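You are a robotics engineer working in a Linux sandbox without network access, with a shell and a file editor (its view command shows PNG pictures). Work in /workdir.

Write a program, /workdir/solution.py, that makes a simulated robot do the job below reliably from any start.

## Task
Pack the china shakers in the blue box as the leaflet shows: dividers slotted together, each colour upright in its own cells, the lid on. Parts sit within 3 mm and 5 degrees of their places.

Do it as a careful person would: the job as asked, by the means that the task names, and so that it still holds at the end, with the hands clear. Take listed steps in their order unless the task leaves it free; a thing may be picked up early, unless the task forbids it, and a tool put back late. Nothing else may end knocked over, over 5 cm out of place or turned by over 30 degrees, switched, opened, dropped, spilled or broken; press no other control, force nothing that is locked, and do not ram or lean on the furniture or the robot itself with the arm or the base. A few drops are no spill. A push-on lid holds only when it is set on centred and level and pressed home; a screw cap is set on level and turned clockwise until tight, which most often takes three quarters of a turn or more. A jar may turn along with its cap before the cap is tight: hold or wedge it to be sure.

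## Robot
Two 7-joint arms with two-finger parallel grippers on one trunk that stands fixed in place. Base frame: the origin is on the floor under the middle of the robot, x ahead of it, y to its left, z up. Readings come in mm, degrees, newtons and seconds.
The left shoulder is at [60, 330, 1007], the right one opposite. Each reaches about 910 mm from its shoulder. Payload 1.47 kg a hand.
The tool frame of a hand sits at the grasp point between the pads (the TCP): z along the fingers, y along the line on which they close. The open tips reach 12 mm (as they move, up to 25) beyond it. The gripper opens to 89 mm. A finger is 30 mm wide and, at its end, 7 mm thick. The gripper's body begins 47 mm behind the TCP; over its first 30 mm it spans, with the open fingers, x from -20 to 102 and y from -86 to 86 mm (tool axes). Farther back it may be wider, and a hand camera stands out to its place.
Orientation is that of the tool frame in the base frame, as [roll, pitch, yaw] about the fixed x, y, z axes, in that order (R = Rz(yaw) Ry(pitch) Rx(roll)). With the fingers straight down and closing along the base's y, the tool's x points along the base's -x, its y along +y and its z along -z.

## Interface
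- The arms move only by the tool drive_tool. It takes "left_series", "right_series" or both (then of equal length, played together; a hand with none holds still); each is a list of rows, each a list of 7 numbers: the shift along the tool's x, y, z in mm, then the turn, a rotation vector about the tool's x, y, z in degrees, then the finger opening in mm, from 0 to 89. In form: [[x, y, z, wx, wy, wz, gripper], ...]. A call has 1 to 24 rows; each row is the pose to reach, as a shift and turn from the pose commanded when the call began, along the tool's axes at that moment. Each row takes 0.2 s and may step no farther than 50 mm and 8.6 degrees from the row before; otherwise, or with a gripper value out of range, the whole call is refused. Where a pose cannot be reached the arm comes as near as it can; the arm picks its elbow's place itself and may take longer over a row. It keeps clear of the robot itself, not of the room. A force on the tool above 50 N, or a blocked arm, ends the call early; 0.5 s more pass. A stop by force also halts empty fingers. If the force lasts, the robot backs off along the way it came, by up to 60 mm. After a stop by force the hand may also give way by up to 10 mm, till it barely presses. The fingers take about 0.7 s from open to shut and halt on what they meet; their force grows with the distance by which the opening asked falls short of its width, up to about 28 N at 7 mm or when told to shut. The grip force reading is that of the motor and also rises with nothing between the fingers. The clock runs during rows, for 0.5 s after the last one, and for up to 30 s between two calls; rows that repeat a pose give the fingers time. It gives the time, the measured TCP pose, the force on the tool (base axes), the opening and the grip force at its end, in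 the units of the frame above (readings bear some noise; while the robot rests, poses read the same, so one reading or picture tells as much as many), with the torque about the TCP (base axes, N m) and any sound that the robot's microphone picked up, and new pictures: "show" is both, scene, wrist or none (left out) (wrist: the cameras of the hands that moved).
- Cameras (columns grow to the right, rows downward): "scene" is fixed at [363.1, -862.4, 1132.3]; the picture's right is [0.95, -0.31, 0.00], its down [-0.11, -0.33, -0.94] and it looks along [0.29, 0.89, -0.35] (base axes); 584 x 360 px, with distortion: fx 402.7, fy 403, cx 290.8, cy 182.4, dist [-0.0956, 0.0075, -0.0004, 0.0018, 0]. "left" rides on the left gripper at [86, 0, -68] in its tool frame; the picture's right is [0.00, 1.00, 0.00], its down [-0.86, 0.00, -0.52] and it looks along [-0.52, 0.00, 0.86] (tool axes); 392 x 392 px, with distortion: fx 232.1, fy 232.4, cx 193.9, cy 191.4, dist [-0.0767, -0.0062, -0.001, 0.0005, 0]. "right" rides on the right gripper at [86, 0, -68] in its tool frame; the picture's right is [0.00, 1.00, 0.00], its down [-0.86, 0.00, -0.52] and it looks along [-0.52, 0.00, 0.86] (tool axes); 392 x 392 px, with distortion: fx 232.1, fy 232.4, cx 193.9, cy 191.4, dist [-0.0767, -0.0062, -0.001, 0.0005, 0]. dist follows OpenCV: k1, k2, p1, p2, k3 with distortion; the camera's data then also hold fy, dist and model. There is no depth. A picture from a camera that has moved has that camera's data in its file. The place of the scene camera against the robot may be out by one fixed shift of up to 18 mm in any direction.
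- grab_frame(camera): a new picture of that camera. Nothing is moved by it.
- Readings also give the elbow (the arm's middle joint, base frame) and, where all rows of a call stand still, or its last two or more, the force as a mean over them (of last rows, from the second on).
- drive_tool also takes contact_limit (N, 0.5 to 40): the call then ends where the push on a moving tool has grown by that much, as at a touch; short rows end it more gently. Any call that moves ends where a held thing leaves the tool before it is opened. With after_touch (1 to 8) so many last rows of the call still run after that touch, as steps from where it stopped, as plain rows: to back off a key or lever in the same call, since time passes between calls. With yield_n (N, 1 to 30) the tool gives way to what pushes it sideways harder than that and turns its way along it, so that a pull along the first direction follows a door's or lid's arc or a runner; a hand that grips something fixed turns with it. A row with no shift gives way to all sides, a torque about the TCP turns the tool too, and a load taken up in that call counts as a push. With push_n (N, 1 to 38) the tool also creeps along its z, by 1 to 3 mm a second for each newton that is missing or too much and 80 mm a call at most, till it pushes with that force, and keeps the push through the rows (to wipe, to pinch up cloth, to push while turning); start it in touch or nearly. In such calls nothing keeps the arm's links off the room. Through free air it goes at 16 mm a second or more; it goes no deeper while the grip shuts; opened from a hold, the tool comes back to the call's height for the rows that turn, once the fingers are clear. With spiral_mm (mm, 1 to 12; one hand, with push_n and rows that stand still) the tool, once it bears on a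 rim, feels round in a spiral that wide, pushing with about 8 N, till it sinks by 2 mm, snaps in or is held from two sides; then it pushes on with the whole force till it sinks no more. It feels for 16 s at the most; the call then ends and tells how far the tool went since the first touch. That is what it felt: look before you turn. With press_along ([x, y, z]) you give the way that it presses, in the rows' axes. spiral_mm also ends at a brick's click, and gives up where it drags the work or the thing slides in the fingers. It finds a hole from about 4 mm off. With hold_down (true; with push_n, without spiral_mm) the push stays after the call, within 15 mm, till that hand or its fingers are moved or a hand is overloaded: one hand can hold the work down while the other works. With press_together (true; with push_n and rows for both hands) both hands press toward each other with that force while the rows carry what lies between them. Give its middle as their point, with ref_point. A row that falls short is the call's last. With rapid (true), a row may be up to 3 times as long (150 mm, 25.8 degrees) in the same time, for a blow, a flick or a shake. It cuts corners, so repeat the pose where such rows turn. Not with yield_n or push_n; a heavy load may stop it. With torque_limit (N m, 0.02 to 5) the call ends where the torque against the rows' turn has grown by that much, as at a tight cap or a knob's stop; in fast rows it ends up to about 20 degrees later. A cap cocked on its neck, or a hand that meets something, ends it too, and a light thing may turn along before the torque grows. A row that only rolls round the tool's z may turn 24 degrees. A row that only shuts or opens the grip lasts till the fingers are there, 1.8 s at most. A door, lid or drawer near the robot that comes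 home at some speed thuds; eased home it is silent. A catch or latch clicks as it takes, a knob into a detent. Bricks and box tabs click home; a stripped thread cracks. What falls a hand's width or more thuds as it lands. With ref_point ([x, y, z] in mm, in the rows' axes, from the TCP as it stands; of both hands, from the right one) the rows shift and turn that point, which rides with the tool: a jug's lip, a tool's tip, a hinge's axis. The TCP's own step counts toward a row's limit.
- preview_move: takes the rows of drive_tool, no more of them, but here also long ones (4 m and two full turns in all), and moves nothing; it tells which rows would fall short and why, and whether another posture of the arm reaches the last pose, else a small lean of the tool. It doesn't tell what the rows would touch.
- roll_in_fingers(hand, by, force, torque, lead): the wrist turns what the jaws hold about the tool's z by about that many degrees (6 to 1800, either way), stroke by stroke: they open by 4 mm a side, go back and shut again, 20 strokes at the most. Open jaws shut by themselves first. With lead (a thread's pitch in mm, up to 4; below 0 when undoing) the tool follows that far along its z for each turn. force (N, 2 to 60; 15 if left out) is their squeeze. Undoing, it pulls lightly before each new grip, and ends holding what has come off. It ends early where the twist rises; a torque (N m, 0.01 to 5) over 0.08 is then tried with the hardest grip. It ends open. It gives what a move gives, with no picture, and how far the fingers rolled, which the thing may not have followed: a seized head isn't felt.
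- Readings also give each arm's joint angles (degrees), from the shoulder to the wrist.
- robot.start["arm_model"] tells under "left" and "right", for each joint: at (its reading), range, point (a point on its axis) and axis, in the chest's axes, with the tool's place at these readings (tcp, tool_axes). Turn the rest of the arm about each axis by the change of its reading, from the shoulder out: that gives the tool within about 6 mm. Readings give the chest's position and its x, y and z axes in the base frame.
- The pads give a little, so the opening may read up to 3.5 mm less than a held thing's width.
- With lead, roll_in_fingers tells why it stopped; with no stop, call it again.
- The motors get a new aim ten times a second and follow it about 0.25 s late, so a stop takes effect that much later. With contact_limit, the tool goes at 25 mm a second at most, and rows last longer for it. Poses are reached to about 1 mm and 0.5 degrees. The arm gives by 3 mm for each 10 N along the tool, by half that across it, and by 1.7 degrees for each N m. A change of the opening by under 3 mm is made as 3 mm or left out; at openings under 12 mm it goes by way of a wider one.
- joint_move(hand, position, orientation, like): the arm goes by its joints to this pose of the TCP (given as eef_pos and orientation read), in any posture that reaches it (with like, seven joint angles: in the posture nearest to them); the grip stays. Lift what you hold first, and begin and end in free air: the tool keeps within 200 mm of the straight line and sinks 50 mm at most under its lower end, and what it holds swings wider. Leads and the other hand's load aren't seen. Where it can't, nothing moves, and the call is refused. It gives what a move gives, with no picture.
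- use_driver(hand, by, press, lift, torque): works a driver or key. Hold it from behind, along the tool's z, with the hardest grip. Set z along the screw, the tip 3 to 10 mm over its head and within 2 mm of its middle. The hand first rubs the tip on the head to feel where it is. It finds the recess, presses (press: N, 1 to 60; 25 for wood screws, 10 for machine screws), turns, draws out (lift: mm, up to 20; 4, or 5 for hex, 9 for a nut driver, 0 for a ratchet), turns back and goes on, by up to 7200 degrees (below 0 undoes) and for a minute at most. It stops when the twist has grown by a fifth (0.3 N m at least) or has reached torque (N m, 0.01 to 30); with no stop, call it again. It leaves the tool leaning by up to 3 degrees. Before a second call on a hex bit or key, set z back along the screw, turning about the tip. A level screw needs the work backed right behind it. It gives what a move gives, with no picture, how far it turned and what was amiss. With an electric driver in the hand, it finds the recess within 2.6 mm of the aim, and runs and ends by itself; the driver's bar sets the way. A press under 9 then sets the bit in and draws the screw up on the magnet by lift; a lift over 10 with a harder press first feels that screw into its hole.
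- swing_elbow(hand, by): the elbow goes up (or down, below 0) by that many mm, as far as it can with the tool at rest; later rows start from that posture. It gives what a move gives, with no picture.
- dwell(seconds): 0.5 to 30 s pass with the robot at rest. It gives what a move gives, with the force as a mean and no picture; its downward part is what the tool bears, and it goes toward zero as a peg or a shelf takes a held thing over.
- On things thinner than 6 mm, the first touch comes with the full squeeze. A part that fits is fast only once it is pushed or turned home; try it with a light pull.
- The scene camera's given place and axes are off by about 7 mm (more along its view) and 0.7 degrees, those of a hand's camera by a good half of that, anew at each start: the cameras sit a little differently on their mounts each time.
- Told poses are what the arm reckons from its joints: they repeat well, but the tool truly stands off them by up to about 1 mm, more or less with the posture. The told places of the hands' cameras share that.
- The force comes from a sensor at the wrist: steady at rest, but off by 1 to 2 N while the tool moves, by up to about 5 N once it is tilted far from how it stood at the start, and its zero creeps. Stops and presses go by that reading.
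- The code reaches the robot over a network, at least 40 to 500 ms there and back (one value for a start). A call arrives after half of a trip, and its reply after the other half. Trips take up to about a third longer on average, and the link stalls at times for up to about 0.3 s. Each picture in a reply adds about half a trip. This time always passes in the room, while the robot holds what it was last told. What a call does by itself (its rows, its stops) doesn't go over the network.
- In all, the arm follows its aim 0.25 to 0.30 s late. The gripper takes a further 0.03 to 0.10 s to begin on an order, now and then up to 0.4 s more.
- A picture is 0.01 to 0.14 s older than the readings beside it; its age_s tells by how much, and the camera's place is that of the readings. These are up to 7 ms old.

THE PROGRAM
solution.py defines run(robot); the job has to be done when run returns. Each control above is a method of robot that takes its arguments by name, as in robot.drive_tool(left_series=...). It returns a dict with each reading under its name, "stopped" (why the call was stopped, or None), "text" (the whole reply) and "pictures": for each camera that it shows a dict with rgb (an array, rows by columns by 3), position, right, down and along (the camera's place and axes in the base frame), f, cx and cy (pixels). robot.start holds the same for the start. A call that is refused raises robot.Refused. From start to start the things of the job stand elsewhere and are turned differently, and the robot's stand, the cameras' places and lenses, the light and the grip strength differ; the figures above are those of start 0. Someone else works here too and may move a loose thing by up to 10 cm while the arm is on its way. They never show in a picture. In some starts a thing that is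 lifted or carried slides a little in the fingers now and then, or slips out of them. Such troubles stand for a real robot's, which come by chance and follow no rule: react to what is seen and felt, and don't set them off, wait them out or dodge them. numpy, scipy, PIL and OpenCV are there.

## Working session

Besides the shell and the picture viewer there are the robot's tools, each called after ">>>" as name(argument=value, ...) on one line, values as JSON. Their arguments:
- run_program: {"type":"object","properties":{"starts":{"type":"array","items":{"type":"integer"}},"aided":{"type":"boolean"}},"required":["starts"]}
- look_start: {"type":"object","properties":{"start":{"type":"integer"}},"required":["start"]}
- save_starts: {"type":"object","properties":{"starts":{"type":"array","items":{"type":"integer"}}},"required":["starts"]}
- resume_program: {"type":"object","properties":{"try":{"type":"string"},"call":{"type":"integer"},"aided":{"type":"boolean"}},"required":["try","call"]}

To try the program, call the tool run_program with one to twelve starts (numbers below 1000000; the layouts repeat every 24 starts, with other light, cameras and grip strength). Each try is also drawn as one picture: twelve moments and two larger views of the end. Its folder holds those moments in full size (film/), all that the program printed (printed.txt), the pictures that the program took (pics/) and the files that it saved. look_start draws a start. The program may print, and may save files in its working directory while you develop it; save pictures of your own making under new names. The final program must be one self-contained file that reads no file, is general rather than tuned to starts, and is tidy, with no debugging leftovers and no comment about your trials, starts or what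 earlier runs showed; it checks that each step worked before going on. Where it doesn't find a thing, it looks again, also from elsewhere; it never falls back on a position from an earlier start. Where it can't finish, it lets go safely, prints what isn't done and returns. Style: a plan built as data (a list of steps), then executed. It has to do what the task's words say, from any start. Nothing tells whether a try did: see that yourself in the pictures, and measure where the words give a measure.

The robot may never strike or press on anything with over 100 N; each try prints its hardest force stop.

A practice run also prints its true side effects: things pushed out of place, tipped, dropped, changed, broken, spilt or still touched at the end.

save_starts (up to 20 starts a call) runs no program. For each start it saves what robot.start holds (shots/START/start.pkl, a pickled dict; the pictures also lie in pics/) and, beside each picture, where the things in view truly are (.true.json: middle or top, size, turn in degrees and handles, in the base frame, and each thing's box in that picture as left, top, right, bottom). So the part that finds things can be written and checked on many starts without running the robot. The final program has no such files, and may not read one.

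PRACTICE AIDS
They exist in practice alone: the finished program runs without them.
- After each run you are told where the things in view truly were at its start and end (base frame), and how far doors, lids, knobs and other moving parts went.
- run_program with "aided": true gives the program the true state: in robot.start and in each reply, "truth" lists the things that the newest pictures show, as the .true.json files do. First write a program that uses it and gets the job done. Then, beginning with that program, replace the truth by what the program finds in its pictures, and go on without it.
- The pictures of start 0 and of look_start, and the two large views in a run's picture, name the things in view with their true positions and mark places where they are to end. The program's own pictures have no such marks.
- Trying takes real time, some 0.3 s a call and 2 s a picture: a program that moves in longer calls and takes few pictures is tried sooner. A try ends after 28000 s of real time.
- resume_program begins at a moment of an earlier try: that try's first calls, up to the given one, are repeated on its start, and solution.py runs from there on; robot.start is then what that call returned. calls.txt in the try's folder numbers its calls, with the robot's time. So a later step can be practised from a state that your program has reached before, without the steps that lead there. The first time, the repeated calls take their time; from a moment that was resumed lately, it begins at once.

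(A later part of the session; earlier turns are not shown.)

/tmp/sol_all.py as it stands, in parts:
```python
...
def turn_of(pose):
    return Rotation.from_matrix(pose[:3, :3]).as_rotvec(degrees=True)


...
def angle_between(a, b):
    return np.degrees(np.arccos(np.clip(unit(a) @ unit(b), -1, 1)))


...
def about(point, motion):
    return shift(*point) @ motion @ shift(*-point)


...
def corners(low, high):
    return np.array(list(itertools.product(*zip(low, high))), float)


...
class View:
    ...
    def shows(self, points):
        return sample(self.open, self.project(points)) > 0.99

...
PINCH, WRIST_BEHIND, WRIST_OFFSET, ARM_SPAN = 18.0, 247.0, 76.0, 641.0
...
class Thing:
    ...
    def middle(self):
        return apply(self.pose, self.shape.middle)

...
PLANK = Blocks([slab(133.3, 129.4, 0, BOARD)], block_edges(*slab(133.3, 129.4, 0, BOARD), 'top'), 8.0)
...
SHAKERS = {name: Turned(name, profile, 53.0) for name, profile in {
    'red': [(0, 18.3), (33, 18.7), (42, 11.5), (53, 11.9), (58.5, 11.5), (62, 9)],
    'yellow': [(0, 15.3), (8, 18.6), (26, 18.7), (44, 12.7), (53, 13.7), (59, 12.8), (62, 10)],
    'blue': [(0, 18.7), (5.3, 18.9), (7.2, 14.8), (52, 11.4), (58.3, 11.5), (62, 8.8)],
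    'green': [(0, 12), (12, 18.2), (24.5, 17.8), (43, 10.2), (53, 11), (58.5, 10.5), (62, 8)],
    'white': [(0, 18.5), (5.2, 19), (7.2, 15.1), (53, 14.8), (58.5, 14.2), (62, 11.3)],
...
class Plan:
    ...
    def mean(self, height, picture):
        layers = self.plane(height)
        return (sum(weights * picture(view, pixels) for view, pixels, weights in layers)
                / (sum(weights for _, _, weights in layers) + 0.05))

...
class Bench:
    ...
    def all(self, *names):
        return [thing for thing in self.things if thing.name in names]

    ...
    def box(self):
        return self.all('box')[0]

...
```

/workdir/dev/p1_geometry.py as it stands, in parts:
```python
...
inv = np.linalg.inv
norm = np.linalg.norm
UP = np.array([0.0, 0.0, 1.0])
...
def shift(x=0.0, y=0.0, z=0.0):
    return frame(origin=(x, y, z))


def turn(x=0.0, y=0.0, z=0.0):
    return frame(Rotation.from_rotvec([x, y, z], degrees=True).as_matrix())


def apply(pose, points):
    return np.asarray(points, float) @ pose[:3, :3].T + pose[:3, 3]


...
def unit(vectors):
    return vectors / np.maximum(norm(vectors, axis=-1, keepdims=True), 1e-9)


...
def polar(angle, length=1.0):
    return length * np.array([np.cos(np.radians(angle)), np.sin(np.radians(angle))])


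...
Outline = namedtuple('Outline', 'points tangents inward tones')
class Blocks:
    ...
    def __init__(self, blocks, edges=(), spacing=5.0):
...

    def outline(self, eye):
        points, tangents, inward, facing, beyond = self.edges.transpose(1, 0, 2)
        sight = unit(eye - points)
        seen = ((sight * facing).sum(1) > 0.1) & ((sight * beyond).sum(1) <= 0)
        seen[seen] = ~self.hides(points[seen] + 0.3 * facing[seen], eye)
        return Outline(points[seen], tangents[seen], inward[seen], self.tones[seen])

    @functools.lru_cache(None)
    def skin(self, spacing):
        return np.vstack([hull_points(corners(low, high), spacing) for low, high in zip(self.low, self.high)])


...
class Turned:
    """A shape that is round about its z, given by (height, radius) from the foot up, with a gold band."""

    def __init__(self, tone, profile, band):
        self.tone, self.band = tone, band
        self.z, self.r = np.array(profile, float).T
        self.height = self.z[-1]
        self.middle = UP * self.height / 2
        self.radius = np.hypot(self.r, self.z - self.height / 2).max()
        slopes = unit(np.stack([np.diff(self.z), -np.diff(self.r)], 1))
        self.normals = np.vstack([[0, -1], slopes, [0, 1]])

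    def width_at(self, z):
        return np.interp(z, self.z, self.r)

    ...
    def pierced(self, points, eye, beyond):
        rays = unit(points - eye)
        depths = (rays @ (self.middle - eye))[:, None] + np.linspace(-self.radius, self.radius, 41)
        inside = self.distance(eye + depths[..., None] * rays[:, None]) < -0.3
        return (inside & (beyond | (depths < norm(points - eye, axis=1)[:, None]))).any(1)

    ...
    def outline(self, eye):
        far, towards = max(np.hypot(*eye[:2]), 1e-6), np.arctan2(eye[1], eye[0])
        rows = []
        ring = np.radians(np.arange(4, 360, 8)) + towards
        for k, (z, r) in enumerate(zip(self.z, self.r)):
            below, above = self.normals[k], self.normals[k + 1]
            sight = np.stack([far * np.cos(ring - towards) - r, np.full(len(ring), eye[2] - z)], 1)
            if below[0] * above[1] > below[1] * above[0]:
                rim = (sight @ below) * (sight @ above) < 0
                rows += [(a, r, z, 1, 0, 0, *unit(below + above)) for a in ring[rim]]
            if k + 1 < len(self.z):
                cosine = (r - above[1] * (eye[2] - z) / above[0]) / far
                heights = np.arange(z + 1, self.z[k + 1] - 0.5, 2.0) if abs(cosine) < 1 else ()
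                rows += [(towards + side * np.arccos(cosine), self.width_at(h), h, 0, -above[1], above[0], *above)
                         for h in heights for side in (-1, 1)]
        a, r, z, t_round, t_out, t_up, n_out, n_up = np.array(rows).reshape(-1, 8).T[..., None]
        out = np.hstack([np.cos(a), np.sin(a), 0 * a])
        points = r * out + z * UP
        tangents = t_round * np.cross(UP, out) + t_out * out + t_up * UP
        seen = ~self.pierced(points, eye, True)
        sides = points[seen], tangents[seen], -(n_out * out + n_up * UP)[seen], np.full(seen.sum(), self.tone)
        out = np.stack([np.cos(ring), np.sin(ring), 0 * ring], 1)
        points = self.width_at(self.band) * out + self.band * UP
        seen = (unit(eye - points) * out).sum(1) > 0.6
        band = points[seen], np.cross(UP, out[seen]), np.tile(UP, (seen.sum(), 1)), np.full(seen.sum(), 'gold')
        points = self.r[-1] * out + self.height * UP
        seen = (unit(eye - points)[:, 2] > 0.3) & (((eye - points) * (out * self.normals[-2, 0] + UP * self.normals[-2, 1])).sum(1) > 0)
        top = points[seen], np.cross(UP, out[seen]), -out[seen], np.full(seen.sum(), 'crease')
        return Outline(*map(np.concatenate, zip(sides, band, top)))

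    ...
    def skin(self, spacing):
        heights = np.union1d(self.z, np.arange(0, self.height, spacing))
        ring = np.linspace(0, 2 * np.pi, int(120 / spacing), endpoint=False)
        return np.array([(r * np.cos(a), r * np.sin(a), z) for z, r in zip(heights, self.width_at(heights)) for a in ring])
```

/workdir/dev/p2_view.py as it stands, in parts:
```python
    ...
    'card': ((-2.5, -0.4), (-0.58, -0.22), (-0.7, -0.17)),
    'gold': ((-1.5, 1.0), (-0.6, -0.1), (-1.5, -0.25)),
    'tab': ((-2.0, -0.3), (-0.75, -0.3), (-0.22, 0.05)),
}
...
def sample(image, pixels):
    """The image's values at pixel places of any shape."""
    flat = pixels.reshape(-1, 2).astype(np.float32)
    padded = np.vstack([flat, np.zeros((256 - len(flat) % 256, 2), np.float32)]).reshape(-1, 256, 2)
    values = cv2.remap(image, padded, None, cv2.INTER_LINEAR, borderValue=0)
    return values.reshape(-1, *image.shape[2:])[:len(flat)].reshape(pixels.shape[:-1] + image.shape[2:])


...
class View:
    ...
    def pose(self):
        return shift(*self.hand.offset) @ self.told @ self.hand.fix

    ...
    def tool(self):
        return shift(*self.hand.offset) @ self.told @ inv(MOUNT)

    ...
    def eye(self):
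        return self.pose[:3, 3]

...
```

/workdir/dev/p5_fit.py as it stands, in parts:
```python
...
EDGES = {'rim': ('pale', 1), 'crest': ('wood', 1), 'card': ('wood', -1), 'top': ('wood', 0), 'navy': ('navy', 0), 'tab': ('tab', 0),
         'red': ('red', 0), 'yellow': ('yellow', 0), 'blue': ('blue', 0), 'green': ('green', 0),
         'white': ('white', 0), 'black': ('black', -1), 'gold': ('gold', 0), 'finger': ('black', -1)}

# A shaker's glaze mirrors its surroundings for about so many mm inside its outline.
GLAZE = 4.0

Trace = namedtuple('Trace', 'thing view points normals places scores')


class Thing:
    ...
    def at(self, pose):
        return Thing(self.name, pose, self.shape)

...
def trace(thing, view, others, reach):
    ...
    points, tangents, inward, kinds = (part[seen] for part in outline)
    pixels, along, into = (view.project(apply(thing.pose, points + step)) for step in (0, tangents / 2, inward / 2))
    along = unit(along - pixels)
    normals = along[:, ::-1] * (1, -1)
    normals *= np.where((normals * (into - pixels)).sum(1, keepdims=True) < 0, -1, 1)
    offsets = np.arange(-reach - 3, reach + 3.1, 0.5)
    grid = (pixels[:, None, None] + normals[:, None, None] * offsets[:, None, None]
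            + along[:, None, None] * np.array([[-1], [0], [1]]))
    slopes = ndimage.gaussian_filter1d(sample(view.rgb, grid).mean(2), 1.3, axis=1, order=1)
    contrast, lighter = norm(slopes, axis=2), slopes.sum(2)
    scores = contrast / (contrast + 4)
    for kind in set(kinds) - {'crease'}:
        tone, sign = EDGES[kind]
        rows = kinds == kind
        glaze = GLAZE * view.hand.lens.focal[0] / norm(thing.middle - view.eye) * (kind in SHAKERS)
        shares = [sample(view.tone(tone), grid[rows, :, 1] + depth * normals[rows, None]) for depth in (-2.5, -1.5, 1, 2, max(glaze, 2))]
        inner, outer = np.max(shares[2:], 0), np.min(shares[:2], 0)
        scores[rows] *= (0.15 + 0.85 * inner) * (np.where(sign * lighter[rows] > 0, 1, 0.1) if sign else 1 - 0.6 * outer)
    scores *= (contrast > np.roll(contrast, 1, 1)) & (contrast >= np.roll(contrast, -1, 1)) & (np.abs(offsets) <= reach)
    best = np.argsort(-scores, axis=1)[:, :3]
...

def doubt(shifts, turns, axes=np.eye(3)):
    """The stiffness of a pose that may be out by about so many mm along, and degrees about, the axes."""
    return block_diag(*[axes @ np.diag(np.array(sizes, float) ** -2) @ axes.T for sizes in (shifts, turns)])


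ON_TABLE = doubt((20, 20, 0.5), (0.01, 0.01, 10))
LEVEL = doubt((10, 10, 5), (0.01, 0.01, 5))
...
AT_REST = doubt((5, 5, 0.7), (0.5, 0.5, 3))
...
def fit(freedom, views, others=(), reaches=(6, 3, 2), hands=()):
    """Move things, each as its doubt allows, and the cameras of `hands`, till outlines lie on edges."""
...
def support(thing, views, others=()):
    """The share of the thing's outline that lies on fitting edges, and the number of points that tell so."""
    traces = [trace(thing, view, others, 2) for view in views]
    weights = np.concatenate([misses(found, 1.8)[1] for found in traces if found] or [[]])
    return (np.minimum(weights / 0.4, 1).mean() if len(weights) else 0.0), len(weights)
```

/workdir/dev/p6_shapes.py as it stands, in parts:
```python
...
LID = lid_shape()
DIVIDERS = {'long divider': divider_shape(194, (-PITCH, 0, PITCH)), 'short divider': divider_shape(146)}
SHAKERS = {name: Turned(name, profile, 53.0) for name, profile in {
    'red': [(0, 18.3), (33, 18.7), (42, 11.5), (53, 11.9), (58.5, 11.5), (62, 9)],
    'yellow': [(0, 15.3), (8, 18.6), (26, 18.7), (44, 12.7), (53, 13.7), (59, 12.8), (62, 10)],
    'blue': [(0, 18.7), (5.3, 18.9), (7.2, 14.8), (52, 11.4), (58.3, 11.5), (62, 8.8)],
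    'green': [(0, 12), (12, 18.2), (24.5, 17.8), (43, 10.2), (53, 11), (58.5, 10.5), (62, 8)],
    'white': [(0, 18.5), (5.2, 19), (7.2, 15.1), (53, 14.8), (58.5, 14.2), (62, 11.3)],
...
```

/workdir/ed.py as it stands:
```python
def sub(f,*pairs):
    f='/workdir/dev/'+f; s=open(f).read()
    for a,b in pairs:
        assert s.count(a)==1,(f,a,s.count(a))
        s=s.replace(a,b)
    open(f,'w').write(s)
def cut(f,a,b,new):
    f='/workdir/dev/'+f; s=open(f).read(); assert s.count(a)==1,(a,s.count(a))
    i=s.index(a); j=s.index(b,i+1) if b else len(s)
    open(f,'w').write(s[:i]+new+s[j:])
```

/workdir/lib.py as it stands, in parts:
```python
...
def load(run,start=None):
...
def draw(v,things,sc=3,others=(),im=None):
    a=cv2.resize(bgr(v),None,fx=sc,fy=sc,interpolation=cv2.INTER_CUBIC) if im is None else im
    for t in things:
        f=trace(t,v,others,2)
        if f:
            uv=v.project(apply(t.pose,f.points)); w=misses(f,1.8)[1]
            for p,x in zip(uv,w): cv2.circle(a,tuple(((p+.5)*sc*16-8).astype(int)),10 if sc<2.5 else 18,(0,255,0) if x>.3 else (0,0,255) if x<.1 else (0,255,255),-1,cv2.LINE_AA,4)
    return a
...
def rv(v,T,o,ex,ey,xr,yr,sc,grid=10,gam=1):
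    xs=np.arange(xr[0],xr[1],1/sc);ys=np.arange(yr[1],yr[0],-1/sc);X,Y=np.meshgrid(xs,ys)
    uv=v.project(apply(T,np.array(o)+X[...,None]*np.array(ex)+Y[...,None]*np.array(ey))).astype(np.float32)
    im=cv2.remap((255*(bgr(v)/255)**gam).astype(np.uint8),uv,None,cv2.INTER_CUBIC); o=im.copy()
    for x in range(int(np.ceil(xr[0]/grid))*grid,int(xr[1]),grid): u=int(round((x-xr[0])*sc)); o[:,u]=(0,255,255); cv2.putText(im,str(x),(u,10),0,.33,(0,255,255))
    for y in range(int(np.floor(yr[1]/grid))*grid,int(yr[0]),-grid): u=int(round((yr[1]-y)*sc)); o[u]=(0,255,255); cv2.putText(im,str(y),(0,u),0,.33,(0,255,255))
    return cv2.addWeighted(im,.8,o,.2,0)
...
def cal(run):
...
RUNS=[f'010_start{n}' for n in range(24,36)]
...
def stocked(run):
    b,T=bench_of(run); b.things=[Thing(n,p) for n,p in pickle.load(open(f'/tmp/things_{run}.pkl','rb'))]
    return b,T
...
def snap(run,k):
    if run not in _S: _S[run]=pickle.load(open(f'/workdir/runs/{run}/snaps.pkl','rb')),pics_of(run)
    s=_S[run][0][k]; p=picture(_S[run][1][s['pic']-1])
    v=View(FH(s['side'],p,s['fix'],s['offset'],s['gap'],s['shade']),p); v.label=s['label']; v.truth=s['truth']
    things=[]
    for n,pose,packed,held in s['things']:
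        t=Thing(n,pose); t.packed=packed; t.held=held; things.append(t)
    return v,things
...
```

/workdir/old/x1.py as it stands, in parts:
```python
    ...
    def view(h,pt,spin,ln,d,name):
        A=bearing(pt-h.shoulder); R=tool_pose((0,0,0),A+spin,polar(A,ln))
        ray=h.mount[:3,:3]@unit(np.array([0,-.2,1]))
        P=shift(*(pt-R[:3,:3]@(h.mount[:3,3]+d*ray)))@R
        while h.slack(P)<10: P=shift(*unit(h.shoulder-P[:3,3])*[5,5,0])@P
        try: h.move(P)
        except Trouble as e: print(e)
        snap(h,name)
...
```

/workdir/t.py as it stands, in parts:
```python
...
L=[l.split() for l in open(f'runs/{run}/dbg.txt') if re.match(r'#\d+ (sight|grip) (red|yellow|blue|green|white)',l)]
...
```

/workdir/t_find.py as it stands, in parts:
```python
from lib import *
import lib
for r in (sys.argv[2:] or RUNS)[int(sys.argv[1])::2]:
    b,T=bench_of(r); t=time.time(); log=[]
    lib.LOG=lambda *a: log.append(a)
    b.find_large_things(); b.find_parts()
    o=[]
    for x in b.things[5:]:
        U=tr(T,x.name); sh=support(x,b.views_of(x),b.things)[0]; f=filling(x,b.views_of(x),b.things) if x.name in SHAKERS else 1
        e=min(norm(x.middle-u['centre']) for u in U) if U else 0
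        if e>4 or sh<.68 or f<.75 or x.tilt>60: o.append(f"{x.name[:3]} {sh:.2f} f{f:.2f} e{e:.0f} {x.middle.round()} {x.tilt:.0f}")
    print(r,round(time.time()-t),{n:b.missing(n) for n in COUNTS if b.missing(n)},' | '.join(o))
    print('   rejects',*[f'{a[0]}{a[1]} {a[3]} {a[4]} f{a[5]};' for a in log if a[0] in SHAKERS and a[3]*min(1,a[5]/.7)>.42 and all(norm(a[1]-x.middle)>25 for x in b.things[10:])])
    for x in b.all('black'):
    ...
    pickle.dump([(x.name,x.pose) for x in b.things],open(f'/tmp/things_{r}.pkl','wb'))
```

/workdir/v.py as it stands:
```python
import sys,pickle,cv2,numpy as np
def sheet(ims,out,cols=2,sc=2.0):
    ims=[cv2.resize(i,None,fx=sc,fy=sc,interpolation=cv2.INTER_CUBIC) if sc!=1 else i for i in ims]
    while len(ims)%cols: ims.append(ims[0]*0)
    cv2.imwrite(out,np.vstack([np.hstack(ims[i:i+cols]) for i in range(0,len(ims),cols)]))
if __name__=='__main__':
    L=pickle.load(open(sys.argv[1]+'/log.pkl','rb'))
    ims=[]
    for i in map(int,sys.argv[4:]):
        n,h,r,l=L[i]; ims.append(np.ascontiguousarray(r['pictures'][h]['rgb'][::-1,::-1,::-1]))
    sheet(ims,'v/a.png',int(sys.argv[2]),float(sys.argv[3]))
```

```bash
cd /workdir && export OMP_NUM_THREADS=1 OPENBLAS_NUM_THREADS=1 && cp -r dev old/dev_014 && python3 - <<'E'
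from ed import *
cut('p1_geometry.py',"        a, r, z, t_round, t_out, t_up, n_out, n_up = np.array(rows)","    @functools.lru_cache(None)\n    def skin(self, spacing):\n        heights",'''        kinds = [self.tone] * len(rows)
        for kind, z in (('band', self.band), ('crease', self.height), *(('crease', z) for z in self.creases)):
            r = self.width_at(z) + 0.3 * (kind == 'band')
            sight = unit(np.stack([far * np.cos(ring - towards) - r, np.full(len(ring), eye[2] - z), far * np.sin(ring - towards)], 1))
            faces = self.normals[np.searchsorted(self.z, (z - 0.1, z + 0.1))]
            shown = (sight[:, :2] @ faces.T > 0.1).all(1)
            rows += [(a, r, z, 1, 0, 0, *unit(faces.sum(0))) for a in ring[shown]]
            kinds += [kind] * shown.sum()
        a, r, z, t_round, t_out, t_up, n_out, n_up = np.array(rows).reshape(-1, 8).T[..., None]
        out, kinds = np.hstack([np.cos(a), np.sin(a), 0 * a]), np.array(kinds)
        points = r * out + z * UP
        tangents = t_round * np.cross(UP, out) + t_out * out + t_up * UP
        inward = -(n_out * out + n_up * UP)
        seen = ~self.pierced(points, eye, (kinds == self.tone)[:, None])
        return Outline(points[seen], tangents[seen], inward[seen], kinds[seen])

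''')
sub('p1_geometry.py',("    def __init__(self, tone, profile, band):\n        self.tone, self.band = tone, band","    def __init__(self, tone, profile, band, creases):\n        self.tone, self.band, self.creases = tone, band, creases"))
sub('p6_shapes.py',("SHAKERS = {name: Turned(name, profile, 53.0) for","SHAKERS = {name: Turned(name, profile, 53.0, CREASES.get(name, ())) for"),
 ("DIVIDERS = {","CREASES = {'red': [33.5], 'yellow': [26.5], 'green': [25]}\nDIVIDERS = {"),
 ("(33, 18.7)","(33.5, 18.7)"),("(26, 18.7)","(26.5, 18.7)"),("(24.5, 17.8)","(25, 17.8)"),("(52, 11.4), (58.3, 11.5)","(48, 11.6), (53, 11.8), (58.3, 11.5)"))
sub('p5_fit.py',("""    slopes = ndimage.gaussian_filter1d(sample(view.rgb, grid).mean(2), 1.3, axis=1, order=1)
    contrast, lighter = norm(slopes, axis=2), slopes.sum(2)
""","""    strips = sample(view.rgb, grid).mean(2)
    slopes = ndimage.gaussian_filter1d(strips, 1.3, axis=1, order=1)
    contrast, lighter = norm(slopes, axis=2), slopes.sum(2)
    ridges = -ndimage.gaussian_filter1d(strips[kinds == 'band'] @ GOLD, 1.8, axis=1, order=2)
    contrast[kinds == 'band'] = 3 * np.maximum(ridges, 0)
"""),("set(kinds) - {'crease'}","set(kinds) & set(EDGES)"),(" 'gold': ('gold', 0),",""),
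("GLAZE = 4.0\n","GLAZE = 4.0\n\n# What its gold band has more and less of than the glaze: red, green and blue.\nGOLD = np.array([1.0, 0.4, -1.4])\n"))
sub('p2_view.py',("    'gold': ((-1.5, 1.0), (-0.6, -0.1), (-1.5, -0.25)),\n",""))
E
cat > t2.py <<'E'
from t import *
import lib
def located(t,views,others,free,shifts,reaches=(4,3,2),pen=.01):
    R=[]
    for s in shifts:
        g=t.at(shift(*s)@t.pose); fit({g:free},views,others,reaches)
        R.append((support(g,views,others)[0]-pen*norm(g.middle-t.middle),g))
    return max(R,key=lambda r:r[0])
out=[]
for i,l in enumerate(L):
    k=int(l[0][1:])
    if l[1]!='sight' or i==0 or L[i-1][1]!='grip': continue
    v,th=snap(run,k); name=v.label.split()[1]
    t=min([t for t in th if t.name==name],key=lambda t:norm(t.middle-v.tool[:3,3])); rest=[x for x in th if x is not t]
    u=min([u for u in v.truth if u['name'].startswith(name) and 'box' not in u['name']],key=lambda u:norm(np.array(u['centre'])-t.middle))
    ub=[u for u in v.truth if 'box' in u['name']][0]; box=[x for x in th if x.name=='box'][0]
    off=box.middle-ub['centre']; true=np.array(u['centre'])+off*(1,1,0); t.pose=shift(*true[:2],box.pose[2,3]+4)
    c=apply(inv(shift(*ub['centre'])@turn(z=ub['yaw'])),u['centre'])[:2]; c=c-np.array([(round(c[0]/49-.5)+.5)*49,round(c[1]/49)*49])
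    e=[]
    for d in ((0,0,0),(3,0,0),(0,-3,0),(-3,3,0)):
        m,g=located(t.at(shift(*d)@t.pose),[v],rest,AT_REST,[(0,0,0)]+[np.r_[polar(a,4),0] for a in range(0,360,60)]); e.append((g.middle-true)[:2])
    print(k,name,'placed',c,'err',*e,round(m,2))
E
python3 t2.py
```

```text
79 red placed [ 0.28 -1.35] err [0.25 0.01] [ 0.1 -0.2] [ 0.44 -1.08] [ 0.14 -0.18] 0.65
89 red placed [-0.28  0.82] err [-0.43 -0.96] [-0.38 -0.99] [-0.41 -0.96] [-0.48 -0.7 ] 0.73
99 red placed [-0.46 -0.47] err [ 0.43 -0.25] [ 0.88 -0.34] [ 0.81 -0.33] [-0.22 -0.39] 0.67
113 yellow placed [-0.64 -1.76] err [ 0.53 -0.32] [ 0.55 -0.32] [ 0.54 -0.31] [ 0.55 -0.19] 0.55
123 yellow placed [-0.72 -1.64] err [ 0.75 -0.01] [ 0.77 -0.02] [ 0.76 -0.01] [ 0.73 -0.02] 0.56
133 blue placed [0.5  0.14] err [ 0.11 -0.65] [-0.13 -0.23] [-0.2  -0.16] [-0.27 -0.01] 0.69
148 blue placed [-0.99  0.36] err [ 0.43 -0.58] [ 0.46 -0.58] [ 0.45 -0.58] [ 0.44 -0.43] 0.75
160 green placed [ 0.14 -2.43] err [-0.27  0.4 ] [ 0.67 -0.46] [-0.17  0.33] [-0.15  0.44] 0.64
172 green placed [-0.52 -1.68] err [ 0.02 -0.91] [ 0.26 -0.97] [-0.07 -0.81] [ 0.05 -0.89] 0.64
182 green placed [-1.93 -1.58] err [ 0.31 -0.32] [ 0.2  -0.24] [ 0.54 -0.42] [ 0.27 -0.34] 0.63
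198 green placed [-0.42 -0.27] err [0.16 0.1 ] [ 0.29 -0.01] [0.22 0.06] [0.13 0.11] 0.67
208 green placed [ 0.91 -0.24] err [ 0.09 -0.31] [ 0.08 -0.31] [ 0.1  -0.31] [ 0.07 -0.31] 0.69
220 white placed [-1.64 -1.74] err [ 0.67 -0.29] [ 0.66 -0.29] [ 0.7  -0.28] [ 0.65 -0.3 ] 0.66
230 white placed [-1.54 -0.33] err [ 0.1  -0.78] [ 0.08 -0.78] [ 0.07 -0.78] [ 0.02 -0.78] 0.77
```

```bash
cd /workdir && export OMP_NUM_THREADS=1 OPENBLAS_NUM_THREADS=1 && python3 - <<'E'
from ed import *
cut('p5_fit.py','def doubt(','ON_TABLE =','''def doubt(shifts, turns, axes=np.eye(3), pivot=(0, 0, 0)):
    """The stiffness of a pose that may be out by about so many mm along, and degrees about, axes through the pivot."""
    lever = np.eye(6)
    lever[:3, 3:] = np.radians(np.cross(np.eye(3), pivot)).T
    return lever.T @ block_diag(*[axes @ np.diag(np.array(sizes, float) ** -2) @ axes.T for sizes in (shifts, turns)]) @ lever


''')
E
cat > t2.py <<'E'
from lib import *
import re
def regrip(part,view,tool,first,step,most):
    pin=PINCH*UP; res=[]
    for slide,swing in itertools.product(range(0,most,3),range(-3,4)):
        g=part.at(tool@shift(z=slide)@about(pin,turn(y=swing*step))@first)
        fit({g:doubt((.4,.4,1.5),(.4,step/3,.4),tool[:3,:3],apply(tool,pin)-g.middle)},[view],(),(4,2))
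        ch=inv(tool)@g.pose@inv(first); s,n=support(g,[view])
        res.append((s,(apply(ch,pin)-pin),turn_of(ch)[1],slide,swing))
    return res
R={}
for run in sys.argv[1:]:
    first=None
    for l in open(f'runs/{run}/dbg.txt'):
        m=re.match(r'#(\d+) (sight|grip) (red|yellow|blue|green|white|long divider|short divider)',l)
        if not m: continue
        k=int(m[1]); name=m[3]
        if m[2]=='sight': first=None; last=k; continue
        v,th=snap(run,k); t=[x for x in th if x.held][0]
        U=[u for u in v.truth if u['name'].startswith(name) and 'box' not in u['name']]
        if not U: continue
        u=min(U,key=lambda u:norm(np.array(u['centre'])-t.middle))
        if first is None:
            v0,th0=snap(run,last); t0=min([x for x in th0 if x.name==name],key=lambda x:norm(x.middle-v0.tool[:3,3]))
            u0=min([u for u in v0.truth if u['name'].startswith(name) and 'box' not in u['name']],key=lambda u:norm(np.array(u['centre'])-t0.middle))
            first=inv(v0.tool)@t0.pose; c0=apply(inv(v0.tool),u0['centre']); mid=apply(first,t.shape.middle); first=shift(0,-mid[1],0)@first
            if 'div' in name:
                g=inv(v.tool)@t.pose; first=about(mid*(1,0,1),turn(*turn_of(g@inv(first))*(1,0,1)))@first; first=shift(c0[0]-mid[0],0,0)@first
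        t1=time.time(); res=regrip(t,v,v.tool,first,2.5 if 'div' in name else 5,19 if 'div' in name else 10)
        R[run,k]=name,res,apply(inv(v.tool),u['centre'])-c0,u['tilt'],angle_between((v.tool@first)[:3,2],UP)
    print(run,time.time()-t1)
pickle.dump(R,open(f'/tmp/regrip{len(sys.argv)}.pkl','wb'))
E
(python3 t2.py 014_start49 014_start50 014_start53 & python3 t2.py 014_start55; wait)
cat > t3.py <<'E'
from lib import *
R={}
for n in (2,4): R.update(pickle.load(open(f'/tmp/regrip{n}.pkl','rb')))
o=[]
for (run,k),(name,res,tc,tilt,t0) in R.items():
    b=max(res,key=lambda r:r[0]-.006*abs(r[1][2])-.01*abs(r[2])); z=[r for r in res if r[3]==0 and r[4]==0][0]
    if abs(b[1][2]-tc[2])>1.5 or abs(abs(b[2])-abs(tilt-t0))>1.5 or tilt-t0>1.5 or abs(tc[2])>2: o.append(f'{run[-2:]}#{k}{name[0]} T z{tc[2]:.0f} t{tilt-t0:.0f} E z{b[1][2]:.0f} t{b[2]:.0f} {b[0]:.2f}/{z[0]:.2f}')
print(len(R),len(o)); print(' | '.join(o))
E
python3 t3.py
```

```text
014_start55 0.31225156784057617
014_start49 0.43354320526123047
014_start50 0.3968632221221924
014_start53 0.3946404457092285
199 107
55#18l T z-0 t-5 E z3 t3 0.38/0.13 | 55#19l T z-1 t-4 E z12 t-5 0.46/0.19 | 55#21l T z-1 t-4 E z5 t5 0.48/0.41 | 55#23l T z-1 t-4 E z4 t3 0.45/0.20 | 55#30s T z-0 t-0 E z-1 t3 0.76/0.69 | 55#31s T z-0 t-0 E z-1 t-8 0.83/0.70 | 55#33s T z-0 t-0 E z-1 t-8 0.82/0.72 | 55#35s T z-0 t1 E z2 t-8 0.86/0.70 | 55#37s T z-1 t-0 E z-1 t-8 0.83/0.69 | 55#39s T z-1 t-0 E z-1 t-8 0.83/0.72 | 55#41s T z-1 t-1 E z-1 t-8 0.81/0.71 | 55#61s T z3 t-0 E z-1 t0 0.86/0.86 | 55#63s T z3 t1 E z-0 t2 0.83/0.82 | 55#141b T z6 t0 E z5 t0 0.87/0.50 | 55#143b T z5 t-0 E z5 t0 0.81/0.52 | 55#145b T z5 t-0 E z5 t0 0.81/0.53 | 55#165g T z2 t-0 E z2 t1 0.76/0.76 | 55#167g T z3 t-0 E z2 t1 0.80/0.79 | 55#179g T z-0 t0 E z1 t2 0.77/0.77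 | 55#187g T z0 t1 E z0 t2 0.74/0.74 | 55#189g T z0 t0 E z0 t2 0.79/0.79 | 55#193g T z0 t1 E z0 t2 0.79/0.79 | 55#195g T z-0 t0 E z0 t2 0.78/0.78 | 55#224w T z2 t-1 E z0 t0 0.96/0.96 | 55#225w T z2 t0 E z0 t0 0.95/0.95 | 55#227w T z2 t0 E z0 t0 0.99/0.98 | 49#26l T z0 t-0 E z-2 t-2 1.00/0.93 | 49#28l T z0 t-0 E z-2 t-2 0.99/0.92 | 49#30l T z-0 t-0 E z-2 t-2 0.97/0.91 | 49#54s T z-1 t2 E z-1 t2 0.94/0.88 | 49#56s T z-1 t2 E z-1 t2 0.97/0.90 | 49#58s T z-1 t4 E z0 t0 0.86/0.86 | 49#60s T z-1 t3 E z-1 t4 0.97/0.84 | 49#62s T z-1 t3 E z-1 t5 0.95/0.87 | 49#64s T z-1 t5 E z-1 t5 0.96/0.85 | 49#66s T z-1 t5 E z-1 t5 0.97/0.85 | 49#68s T z-1 t3 E z-1 t5 0.95/0.87 | 49#70s T z-1 t5 E z-1 t5 0.97/0.83 | 49#72s T z-1 t5 E z-1 t5 0.94/0.85 | 49#74s T z-1 t5 E z-1 t5 0.97/0.85 | 49#76s T z-1 t5 E z-2 t6 0.96/0.83 | 49#78s T z-1 t7 E z-0 t3 0.89/0.82 | 49#79s T z-2 t6 E z-0 t8 0.91/0.81 | 49#80s T z-1 t6 E z3 t2 0.90/0.85 | 50#33s T z-1 t-0 E z1 t-2 0.71/0.67 | 50#48s T z-1 t4 E z-2 t5 0.83/0.61 | 50#50s T z-1 t5 E z0 t3 0.79/0.61 | 50#52s T z-1 t6 E z-2 t6 0.83/0.58 | 50#54s T z-1 t6 E z-1 t6 0.84/0.56 | 50#56s T z-2 t6 E z-1 t5 0.78/0.47 | 50#58s T z-1 t6 E z-1 t6 0.82/0.51 | 50#60s T z-1 t6 E z-1 t6 0.85/0.56 | 50#62s T z-1 t7 E z-1 t6 0.85/0.57 | 50#64s T z-1 t-0 E z-1 t6 0.83/0.57 | 50#66s T z-2 t6 E z-1 t6 0.83/0.52 | 50#68s T z-1 t7 E z-2 t7 0.81/0.50 | 50#70s T z-2 t7 E z-2 t7 0.83/0.44 | 50#72s T z-1 t1 E z-2 t7 0.84/0.49 | 50#74s T z-1 t1 E z-1 t7 0.82/0.50 | 50#76s T z-1 t1 E z6 t0 0.64/0.54 | 50#80s T z0 t-0 E z0 t-2 0.74/0.70 | 50#93s T z-1 t2 E z-2 t3 0.85/0.69 | 50#95s T z-1 t3 E z-2 t3 0.89/0.81 | 50#97s T z-1 t3 E z-2 t3 0.88/0.81 | 50#99s T z-1 t2 E z-2 t3 0.87/0.75 | 50#101s T z-1 t3 E z-2 t4 0.86/0.72 | 50#103s T z-1 t5 E z-0 t2 0.82/0.74 | 50#105s T z-1 t5 E z-0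 t5 0.75/0.49 | 50#107s T z-1 t-0 E z-1 t5 0.73/0.58 | 50#109s T z-1 t6 E z-0 t5 0.79/0.58 | 50#111s T z-1 t1 E z-0 t5 0.79/0.61 | 50#113s T z-1 t6 E z-0 t5 0.79/0.58 | 50#115s T z-1 t1 E z-2 t7 0.80/0.55 | 50#117s T z-1 t1 E z-2 t7 0.83/0.54 | 50#119s T z-1 t-5 E z-2 t7 0.80/0.53 | 50#121s T z-1 t1 E z-2 t7 0.83/0.56 | 50#123s T z-1 t1 E z6 t0 0.56/0.49 | 50#124s T z-1 t7 E z1 t3 0.55/0.44 | 53#18l T z-0 t-4 E z6 t0 0.46/0.36 | 53#19l T z-0 t-3 E z-1 t0 0.71/0.71 | 53#21l T z0 t-3 E z-0 t1 0.67/0.67 | 53#28s T z-0 t-0 E z-0 t2 0.75/0.72 | 53#29s T z-0 t-0 E z-0 t2 0.84/0.77 | 53#31s T z0 t-0 E z3 t2 0.87/0.82 | 53#33s T z0 t7 E z-0 t7 0.92/0.62 | 53#35s T z0 t7 E z-0 t7 0.91/0.68 | 53#37s T z0 t9 E z-1 t8 0.92/0.59 | 53#39s T z0 t-3 E z-1 t8 0.83/0.59 | 53#41s T z1 t-3 E z-1 t8 0.84/0.62 | 53#43s T z-0 t0 E z-1 t5 0.79/0.59 | 53#49s T z1 t-7 E z-1 t8 0.76/0.53 | 53#56s T z0 t-1 E z0 t2 0.84/0.75 | 53#57s T z0 t-0 E z-0 t2 0.83/0.78 | 53#59s T z-0 t-0 E z5 t2 0.88/0.77 | 53#66s T z17 t0 E z16 t0 0.72/0.48 | 53#67s T z16 t0 E z10 t0 0.88/0.64 | 53#69s T z16 t0 E z16 t1 0.89/0.66 | 53#71s T z16 t0 E z16 t1 0.89/0.66 | 53#73s T z16 t1 E z12 t0 0.85/0.68 | 53#75s T z16 t2 E z16 t1 0.90/0.65 | 53#77s T z16 t1 E z12 t0 0.80/0.66 | 53#79s T z16 t1 E z16 t0 0.84/0.64 | 53#81s T z16 t3 E z12 t-0 0.75/0.64 | 53#83s T z16 t2 E z16 t0 0.81/0.60 | 53#85s T z16 t1 E z18 t-3 0.58/0.42 | 53#86s T z15 t-0 E z18 t-2 0.64/0.39 | 53#87s T z16 t-0 E z15 t-2 0.56/0.36
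```

```bash
cd /workdir && export OMP_NUM_THREADS=1 OPENBLAS_NUM_THREADS=1 && grep -E "^#(2[6-9]|3[0-4]) |shut" runs/014_start55/dbg.txt | sed -n 4,14p | cut -c1-150; cat > t3.py <<'E'
from lib import *
ims=[]
for run,k in (('014_start55',31),('014_start55',19),('014_start49',28),('014_start53',67)):
    v,th=snap(run,k); t=[x for x in th if x.held][0]
    for dots in (0,1):
        a=draw(v,[t]*dots,2.6,())[:,int(196*2.6)-105:int(196*2.6)+105]; a=(255*(a/255)**.7).astype(np.uint8); cv2.putText(a,f'{run[-2:]} {k}',(3,14),0,.5,(0,255,255)); ims.append(a)
cv2.imwrite('v/a.png',np.hstack(ims))
E
python3 t3.py
```

```text
#26 sight long divider [-0.3 -0.6 0.1] 0.4 0.98 144 true[0.8 1.8 0.1] t0 y-0.5
#27 sight short divider [-3.4 -0.6 0.] 3.2 0.49 109 true[3.4 2.3 1.1] t0 y2.9
#28 sight short divider [3.7 -0.1 0.] 3.0 0.81 72 true[-0.3 2.4 1.1] t0 y-0.2
#29 sight short divider [-2.2 -0. 0.] 1.9 0.66 81 true[1.9 2.5 1.] t0 y1.8
shut 3.1 3 [-0.3 0.4 0.2] [0.2 -0.2 -0.1] F [1.1 0.8 -0.6] J [14. 18. -18. 126. 9. 37. 82.]
#30 grip short divider [0.4 -0.1 -2.3] [-0.1 -0. 0.2] 0.83 true[0.1 1.9 -1.2] t0 y0.0
#31 grip short divider [-0.5 -0.4 2.2] [-0. 0. 0.3] 0.83 true[1.3 2.6 3.7] t0 y0.4
#32 measure_box [0.2 0.2 0.8 -0.] 1.0 230 true[0.7 1.3 -0.6] t0 y0.3
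#33 grip short divider [-0.2 -0.2 0.8] [-0. 0. 0.2] 0.86 true[0.8 1.4 2.3] t0 y0.3
#34 measure_box [0.1 0.4 -0. 0.] 1.0 196 true[0.6 0.9 -0.5] t0 y0.3
shut 2.9 3 [0.3 -0.1 -0.5] [0.1 -0.1 -0.1] F [-0.1 -0.3 -0.1] J [14. 23. -18. 119. 11. 40. 80.]
```

View /workdir/v/a.png

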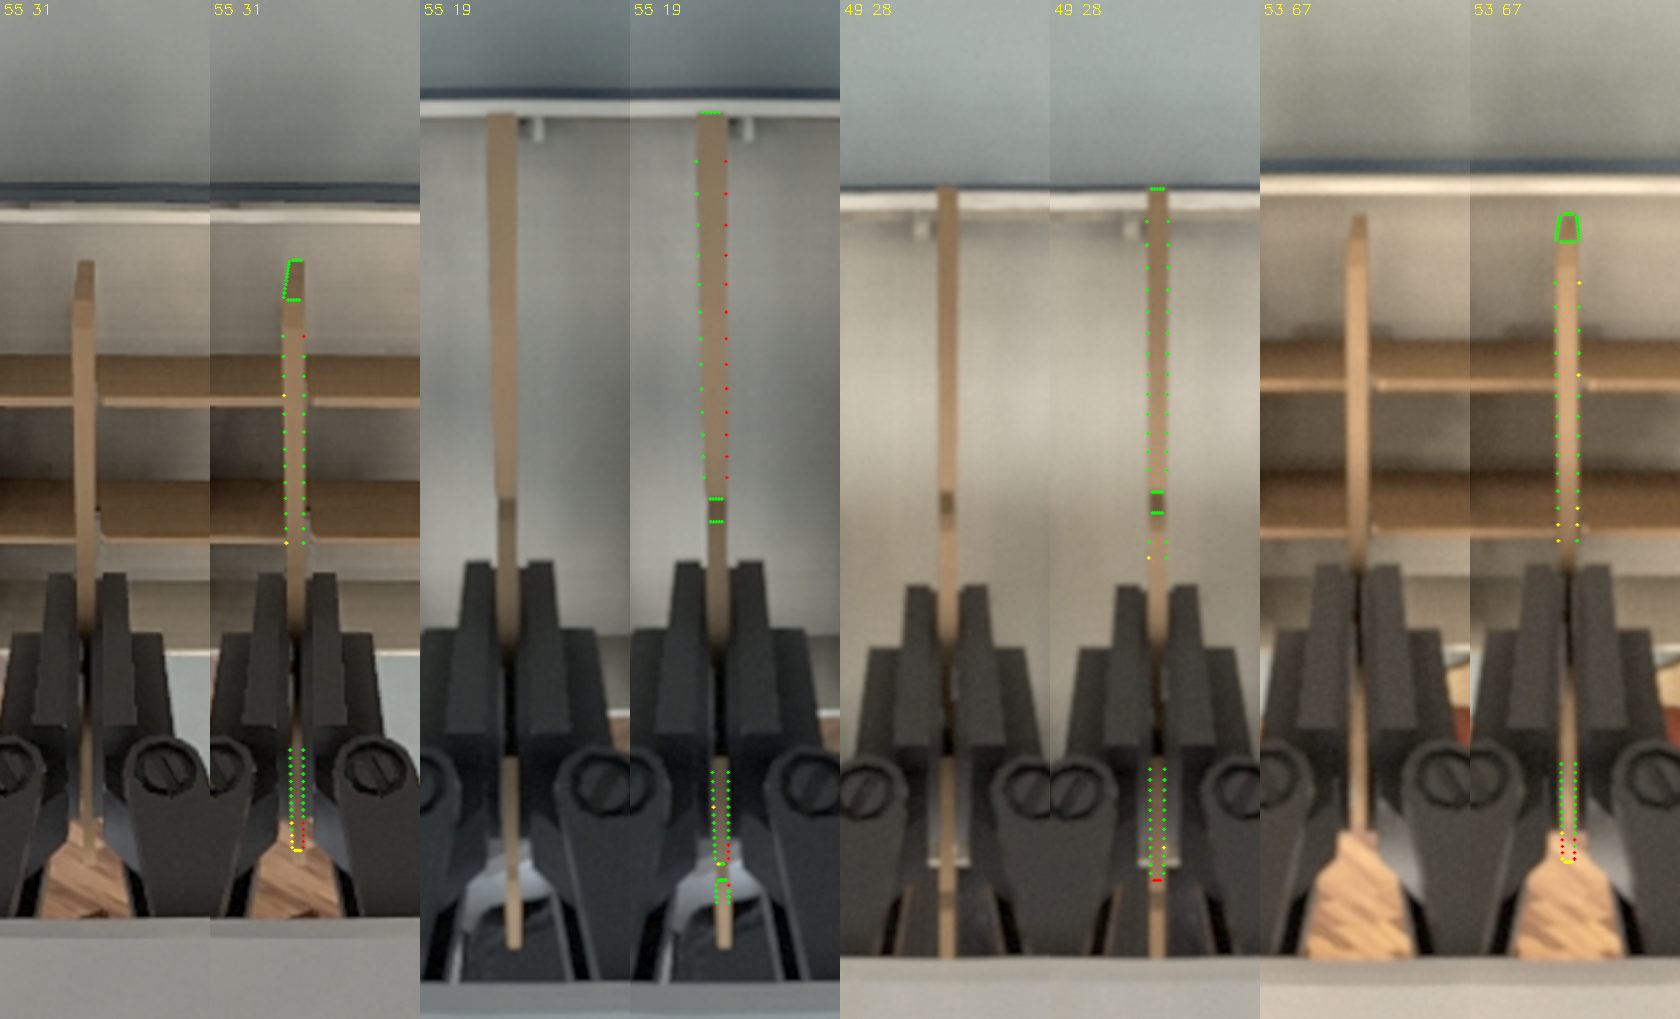

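```bash
cd /workdir && export OMP_NUM_THREADS=1 OPENBLAS_NUM_THREADS=1 && (python3 t_find.py 0 > /tmp/f0.txt & python3 t_find.py 1 > /tmp/f1.txt; wait); cat /tmp/f0.txt /tmp/f1.txt | grep -v rejects | grep -v "^   black" | cut -c1-330; cat > t3.py <<'E'
from lib import *
for r in RUNS:
    th=[Thing(n,p) for n,p in pickle.load(open(f'/tmp/things_{r}.pkl','rb'))]
    B=[t for t in th if t.name=='board']; o=[]
    for t in th:
        if t.name in SHAKERS:
            m=max((PLANK.high[0,:2]-abs(apply(inv(b.pose),t.middle)[:2])).min() for b in B)
            if -15<m<16 or t.tilt>7: o.append(f'{t.name[:3]} m{m:.0f} t{t.tilt:.0f} x{t.middle[0]:.0f}')
    print(r[-2:],' | '.join(o))
E
python3 t3.py
```

```text
010_start24 32 {} red 0.66 f0.78 e2 [499. -78. 761.] 91 | bla 0.64 f0.85 e0 [ 582. -440.  756.] 100
010_start26 44 {} 
010_start28 34 {} 
010_start30 36 {} bla 0.70 f0.71 e0 [ 561. -434.  756.] 96
010_start32 31 {} sho 0.72 f1.00 e7 [554. 384. 767.] 0 | bla 0.94 f0.99 e0 [ 856. -387.  760.] 95
010_start34 34 {} 
010_start25 33 {} blu 0.92 f0.85 e1 [776. -32. 755.] 97
010_start27 34 {} bla 0.90 f0.87 e0 [ 582. -431.  758.] 95
010_start29 37 {} yel 0.67 f0.95 e0 [ 840. -272.  771.] 0
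010_start31 34 {} lon 0.68 f1.00 e1 [ 765. -219.  767.] 0 | bla 0.88 f0.74 e0 [ 708. -186.  779.] 0
010_start33 35 {} blu 0.88 f0.78 e1 [734. -52. 755.] 98
010_start35 32 {} whi 0.95 f0.97 e1 [ 795. -352.  757.] 92 | bla 0.92 f0.81 e0 [ 628. -390.  759.] 97 | gre 0.90 f0.89 e1 [656.  21. 757.] 104 | red 0.75 f0.87 e1 [508.   2. 760.] 90
24 gre m11 t0 x725 | red m-59 t91 x499 | bla m-90 t100 x582
25 blu m-54 t97 x776 | gre m10 t0 x645 | blu m3 t0 x554 | whi m14 t0 x722 | bla m6 t0 x558 | red m6 t0 x562
26 blu m-20 t17 x596 | gre m11 t0 x802 | red m-2 t0 x512
27 blu m-21 t16 x716 | gre m11 t0 x611 | bla m-80 t95 x582 | blu m10 t0 x537 | red m9 t0 x545
28 blu m3 t0 x689
29 
30 blu m-17 t18 x534 | bla m-82 t96 x561
31 bla m-0 t0 x551 | red m2 t0 x641
32 bla m-90 t95 x856 | gre m3 t0 x657
33 blu m-22 t15 x792 | blu m-57 t98 x734 | whi m4 t0 x551 | gre m-0 t0 x658 | red m5 t0 x588
34 whi m-21 t14 x530 | red m-19 t17 x532
35 blu m11 t0 x703 | whi m-51 t92 x795 | bla m-89 t97 x628 | blu m15 t0 x566 | gre m-57 t104 x656 | red m11 t0 x696 | red m-43 t90 x508
```

```bash
cd /workdir && python3 - <<'E'
import json,glob,numpy as np
o=[]
for k in range(24):
    for f in sorted(glob.glob(f'shots/{k}/pics/*scene.true.json')):
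        d=json.load(open(f)); d=d if isinstance(d,list) else d.get('things',d)
        b=[t for t in d if 'box' in t['name'] and 'lid' not in t['name']][0]; c=b['centre']; y=np.radians(b['yaw'])
        o.append(f"{k}: {c[0]:.0f},{c[1]:.0f} y{b['yaw']:.0f} d{(-np.sin(y)*c[0]+np.cos(y)*c[1])/np.hypot(*c[:2]):.2f}")
print(' | '.join(o))
E
```

```text
0: 685,63 y86 d-0.99 | 1: 639,73 y15 d-0.15 | 2: 465,467 y159 d-0.91 | 3: 647,79 y92 d-1.00 | 4: 637,84 y-165 d0.13 | 5: 656,80 y-30 d0.60 | 6: 711,89 y81 d-0.96 | 7: 658,72 y-41 d0.73 | 8: 635,94 y122 d-0.92 | 9: 635,79 y93 d-1.00 | 10: 704,62 y-65 d0.94 | 11: 644,158 y-86 d0.99 | 12: 632,154 y-77 d1.00 | 13: 605,97 y-98 d0.96 | 14: 597,113 y105 d-1.00 | 15: 678,191 y69 d-0.80 | 17: 610,67 y-86 d1.00 | 18: 709,77 y91 d-1.00 | 19: 667,93 y-90 d0.99 | 20: 674,96 y108 d-0.99 | 21: 671,68 y-143 d0.52 | 22: 646,136 y16 d-0.07 | 23: 636,102 y-50 d0.86
```

```bash
cd /workdir && ls v | head -50; python3 - <<'E'
import json
d=json.load(open('shots/1/pics/000_scene.true.json')); d=d if isinstance(d,list) else d
print(str(d)[:1500])
E
```

```text
a.png
b.png
g0.png
g1.png
{'time_s': 0.0, 'things': [{'name': 'blue shaker box', 'centre': [639.0, 73.0, 763.0], 'size': [210.0, 162.0, 46.0], 'yaw': 15.0, 'tilt': 0, 'foot_top_z': [740.0, 786.0], 'box': [222, 204, 321, 247]}, {'name': 'long divider', 'centre': [765.0, -220.0, 768.0], 'size': [194.0, 3.0, 40.0], 'yaw': -90.0, 'tilt': 0, 'foot_top_z': [748.0, 788.0], 'box': [347, 229, 394, 275]}, {'name': 'long divider', 'centre': [798.0, -220.0, 768.0], 'size': [194.0, 3.0, 40.0], 'yaw': -90.0, 'tilt': 0, 'foot_top_z': [748.0, 788.0], 'box': [359, 228, 408, 272]}, {'name': 'short divider', 'centre': [559.0, 349.0, 768.0], 'size': [146.0, 3.0, 40.0], 'yaw': -80.0, 'tilt': 0, 'foot_top_z': [748.0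, 788.0], 'box': [214, 191, 231, 213]}, {'name': 'short divider', 'centre': [589.0, 354.0, 768.0], 'size': [146.0, 3.0, 40.0], 'yaw': -80.0, 'tilt': 0, 'foot_top_z': [748.0, 788.0], 'box': [222, 190, 240, 211]}, {'name': 'short divider', 'centre': [618.0, 359.0, 768.0], 'size': [146.0, 3.0, 40.0], 'yaw': -80.0, 'tilt': 0, 'foot_top_z': [748.0, 788.0], 'box': [230, 189, 249, 210]}, {'name': 'red china shaker', 'centre': [653.0, -302.0, 779.0], 'size': [38.0, 38.0, 62.0], 'yaw': 174.0, 'tilt': 0, 'foot_top_z': [748.0, 810.0], 'box': [327, 247, 347, 284]}, {'name': 'red china shaker', 'centre': [562.0, -94.0, 779.0], 'size': [38.0, 38.0, 62.0], 'yaw': -54.0, 'tilt': 0, 'foot_top_z': [748.0, 810.0], 'box': [253, 224, 270, 254]}, {'name': 'yellow china shaker', 'centre': [721.0, -278.0, 779.0], 'size': [38.0, 38.0, 6
```

View /workdir/start0/pics/000_left.png

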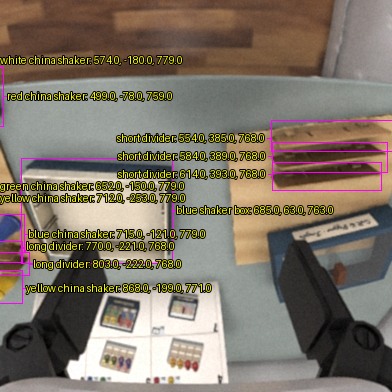

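```bash
cd /workdir && export OMP_NUM_THREADS=1 OPENBLAS_NUM_THREADS=1 && cat > t3.py <<'E'
from lib import *
rows=[]
for r in ('010_start24','010_start35','010_start25'):
    H,V,L,T,box=cal(r); ims=[]
    for o,ex,n,w in (((0,-80.7,0),(1,0,0),(0,-1,0),110),((0,80.7,0),(-1,0,0),(0,1,0),110),((104.7,0,0),(0,1,0),(1,0,0),86),((-104.7,0,0),(0,-1,0),(-1,0,0),86)):
        p=apply(box.pose,o); N=box.pose[:3,:3]@n
        vs=[v for v in V.values() if v.shows(apply(box.pose,np.array(o)+np.outer((-w*.8,0,w*.8),ex))).all()]
        v=max(vs,key=lambda v:unit(v.eye-p)@N/norm(v.eye-p))
        ims.append(rv(v,box.pose,o,ex,UP,(-w,w),(-10,60),2,1000,.7))
    rows.append(np.hstack(ims))
b,T=stocked('010_start24'); lf=b.all('leaflet')[0]
best=[]
for r in RUNS:
    b,T=stocked(r); lf=b.all('leaflet')[0]; c=apply(lf.pose,(0,150,0))
    for v in b.views:
        s=v.shows(apply(lf.pose,corners((-200,10,0),(200,290,0)))).mean()
        best.append((s*(unit(v.eye-c)@lf.pose[:3,2])/norm(v.eye-c),v,lf))
_,v,lf=max(best,key=lambda x:x[0])
a=rv(v,lf.pose,(0,0,0),(1,0,0),(0,1,0),(-215,215),(0,310),2,1000)
top=np.vstack(rows); a=np.pad(a,((0,0),(0,top.shape[1]-a.shape[1]),(0,0)))
cv2.imwrite('v/a.png',np.vstack([top,a]))
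E
python3 t3.py
```

```text
(no output)
```

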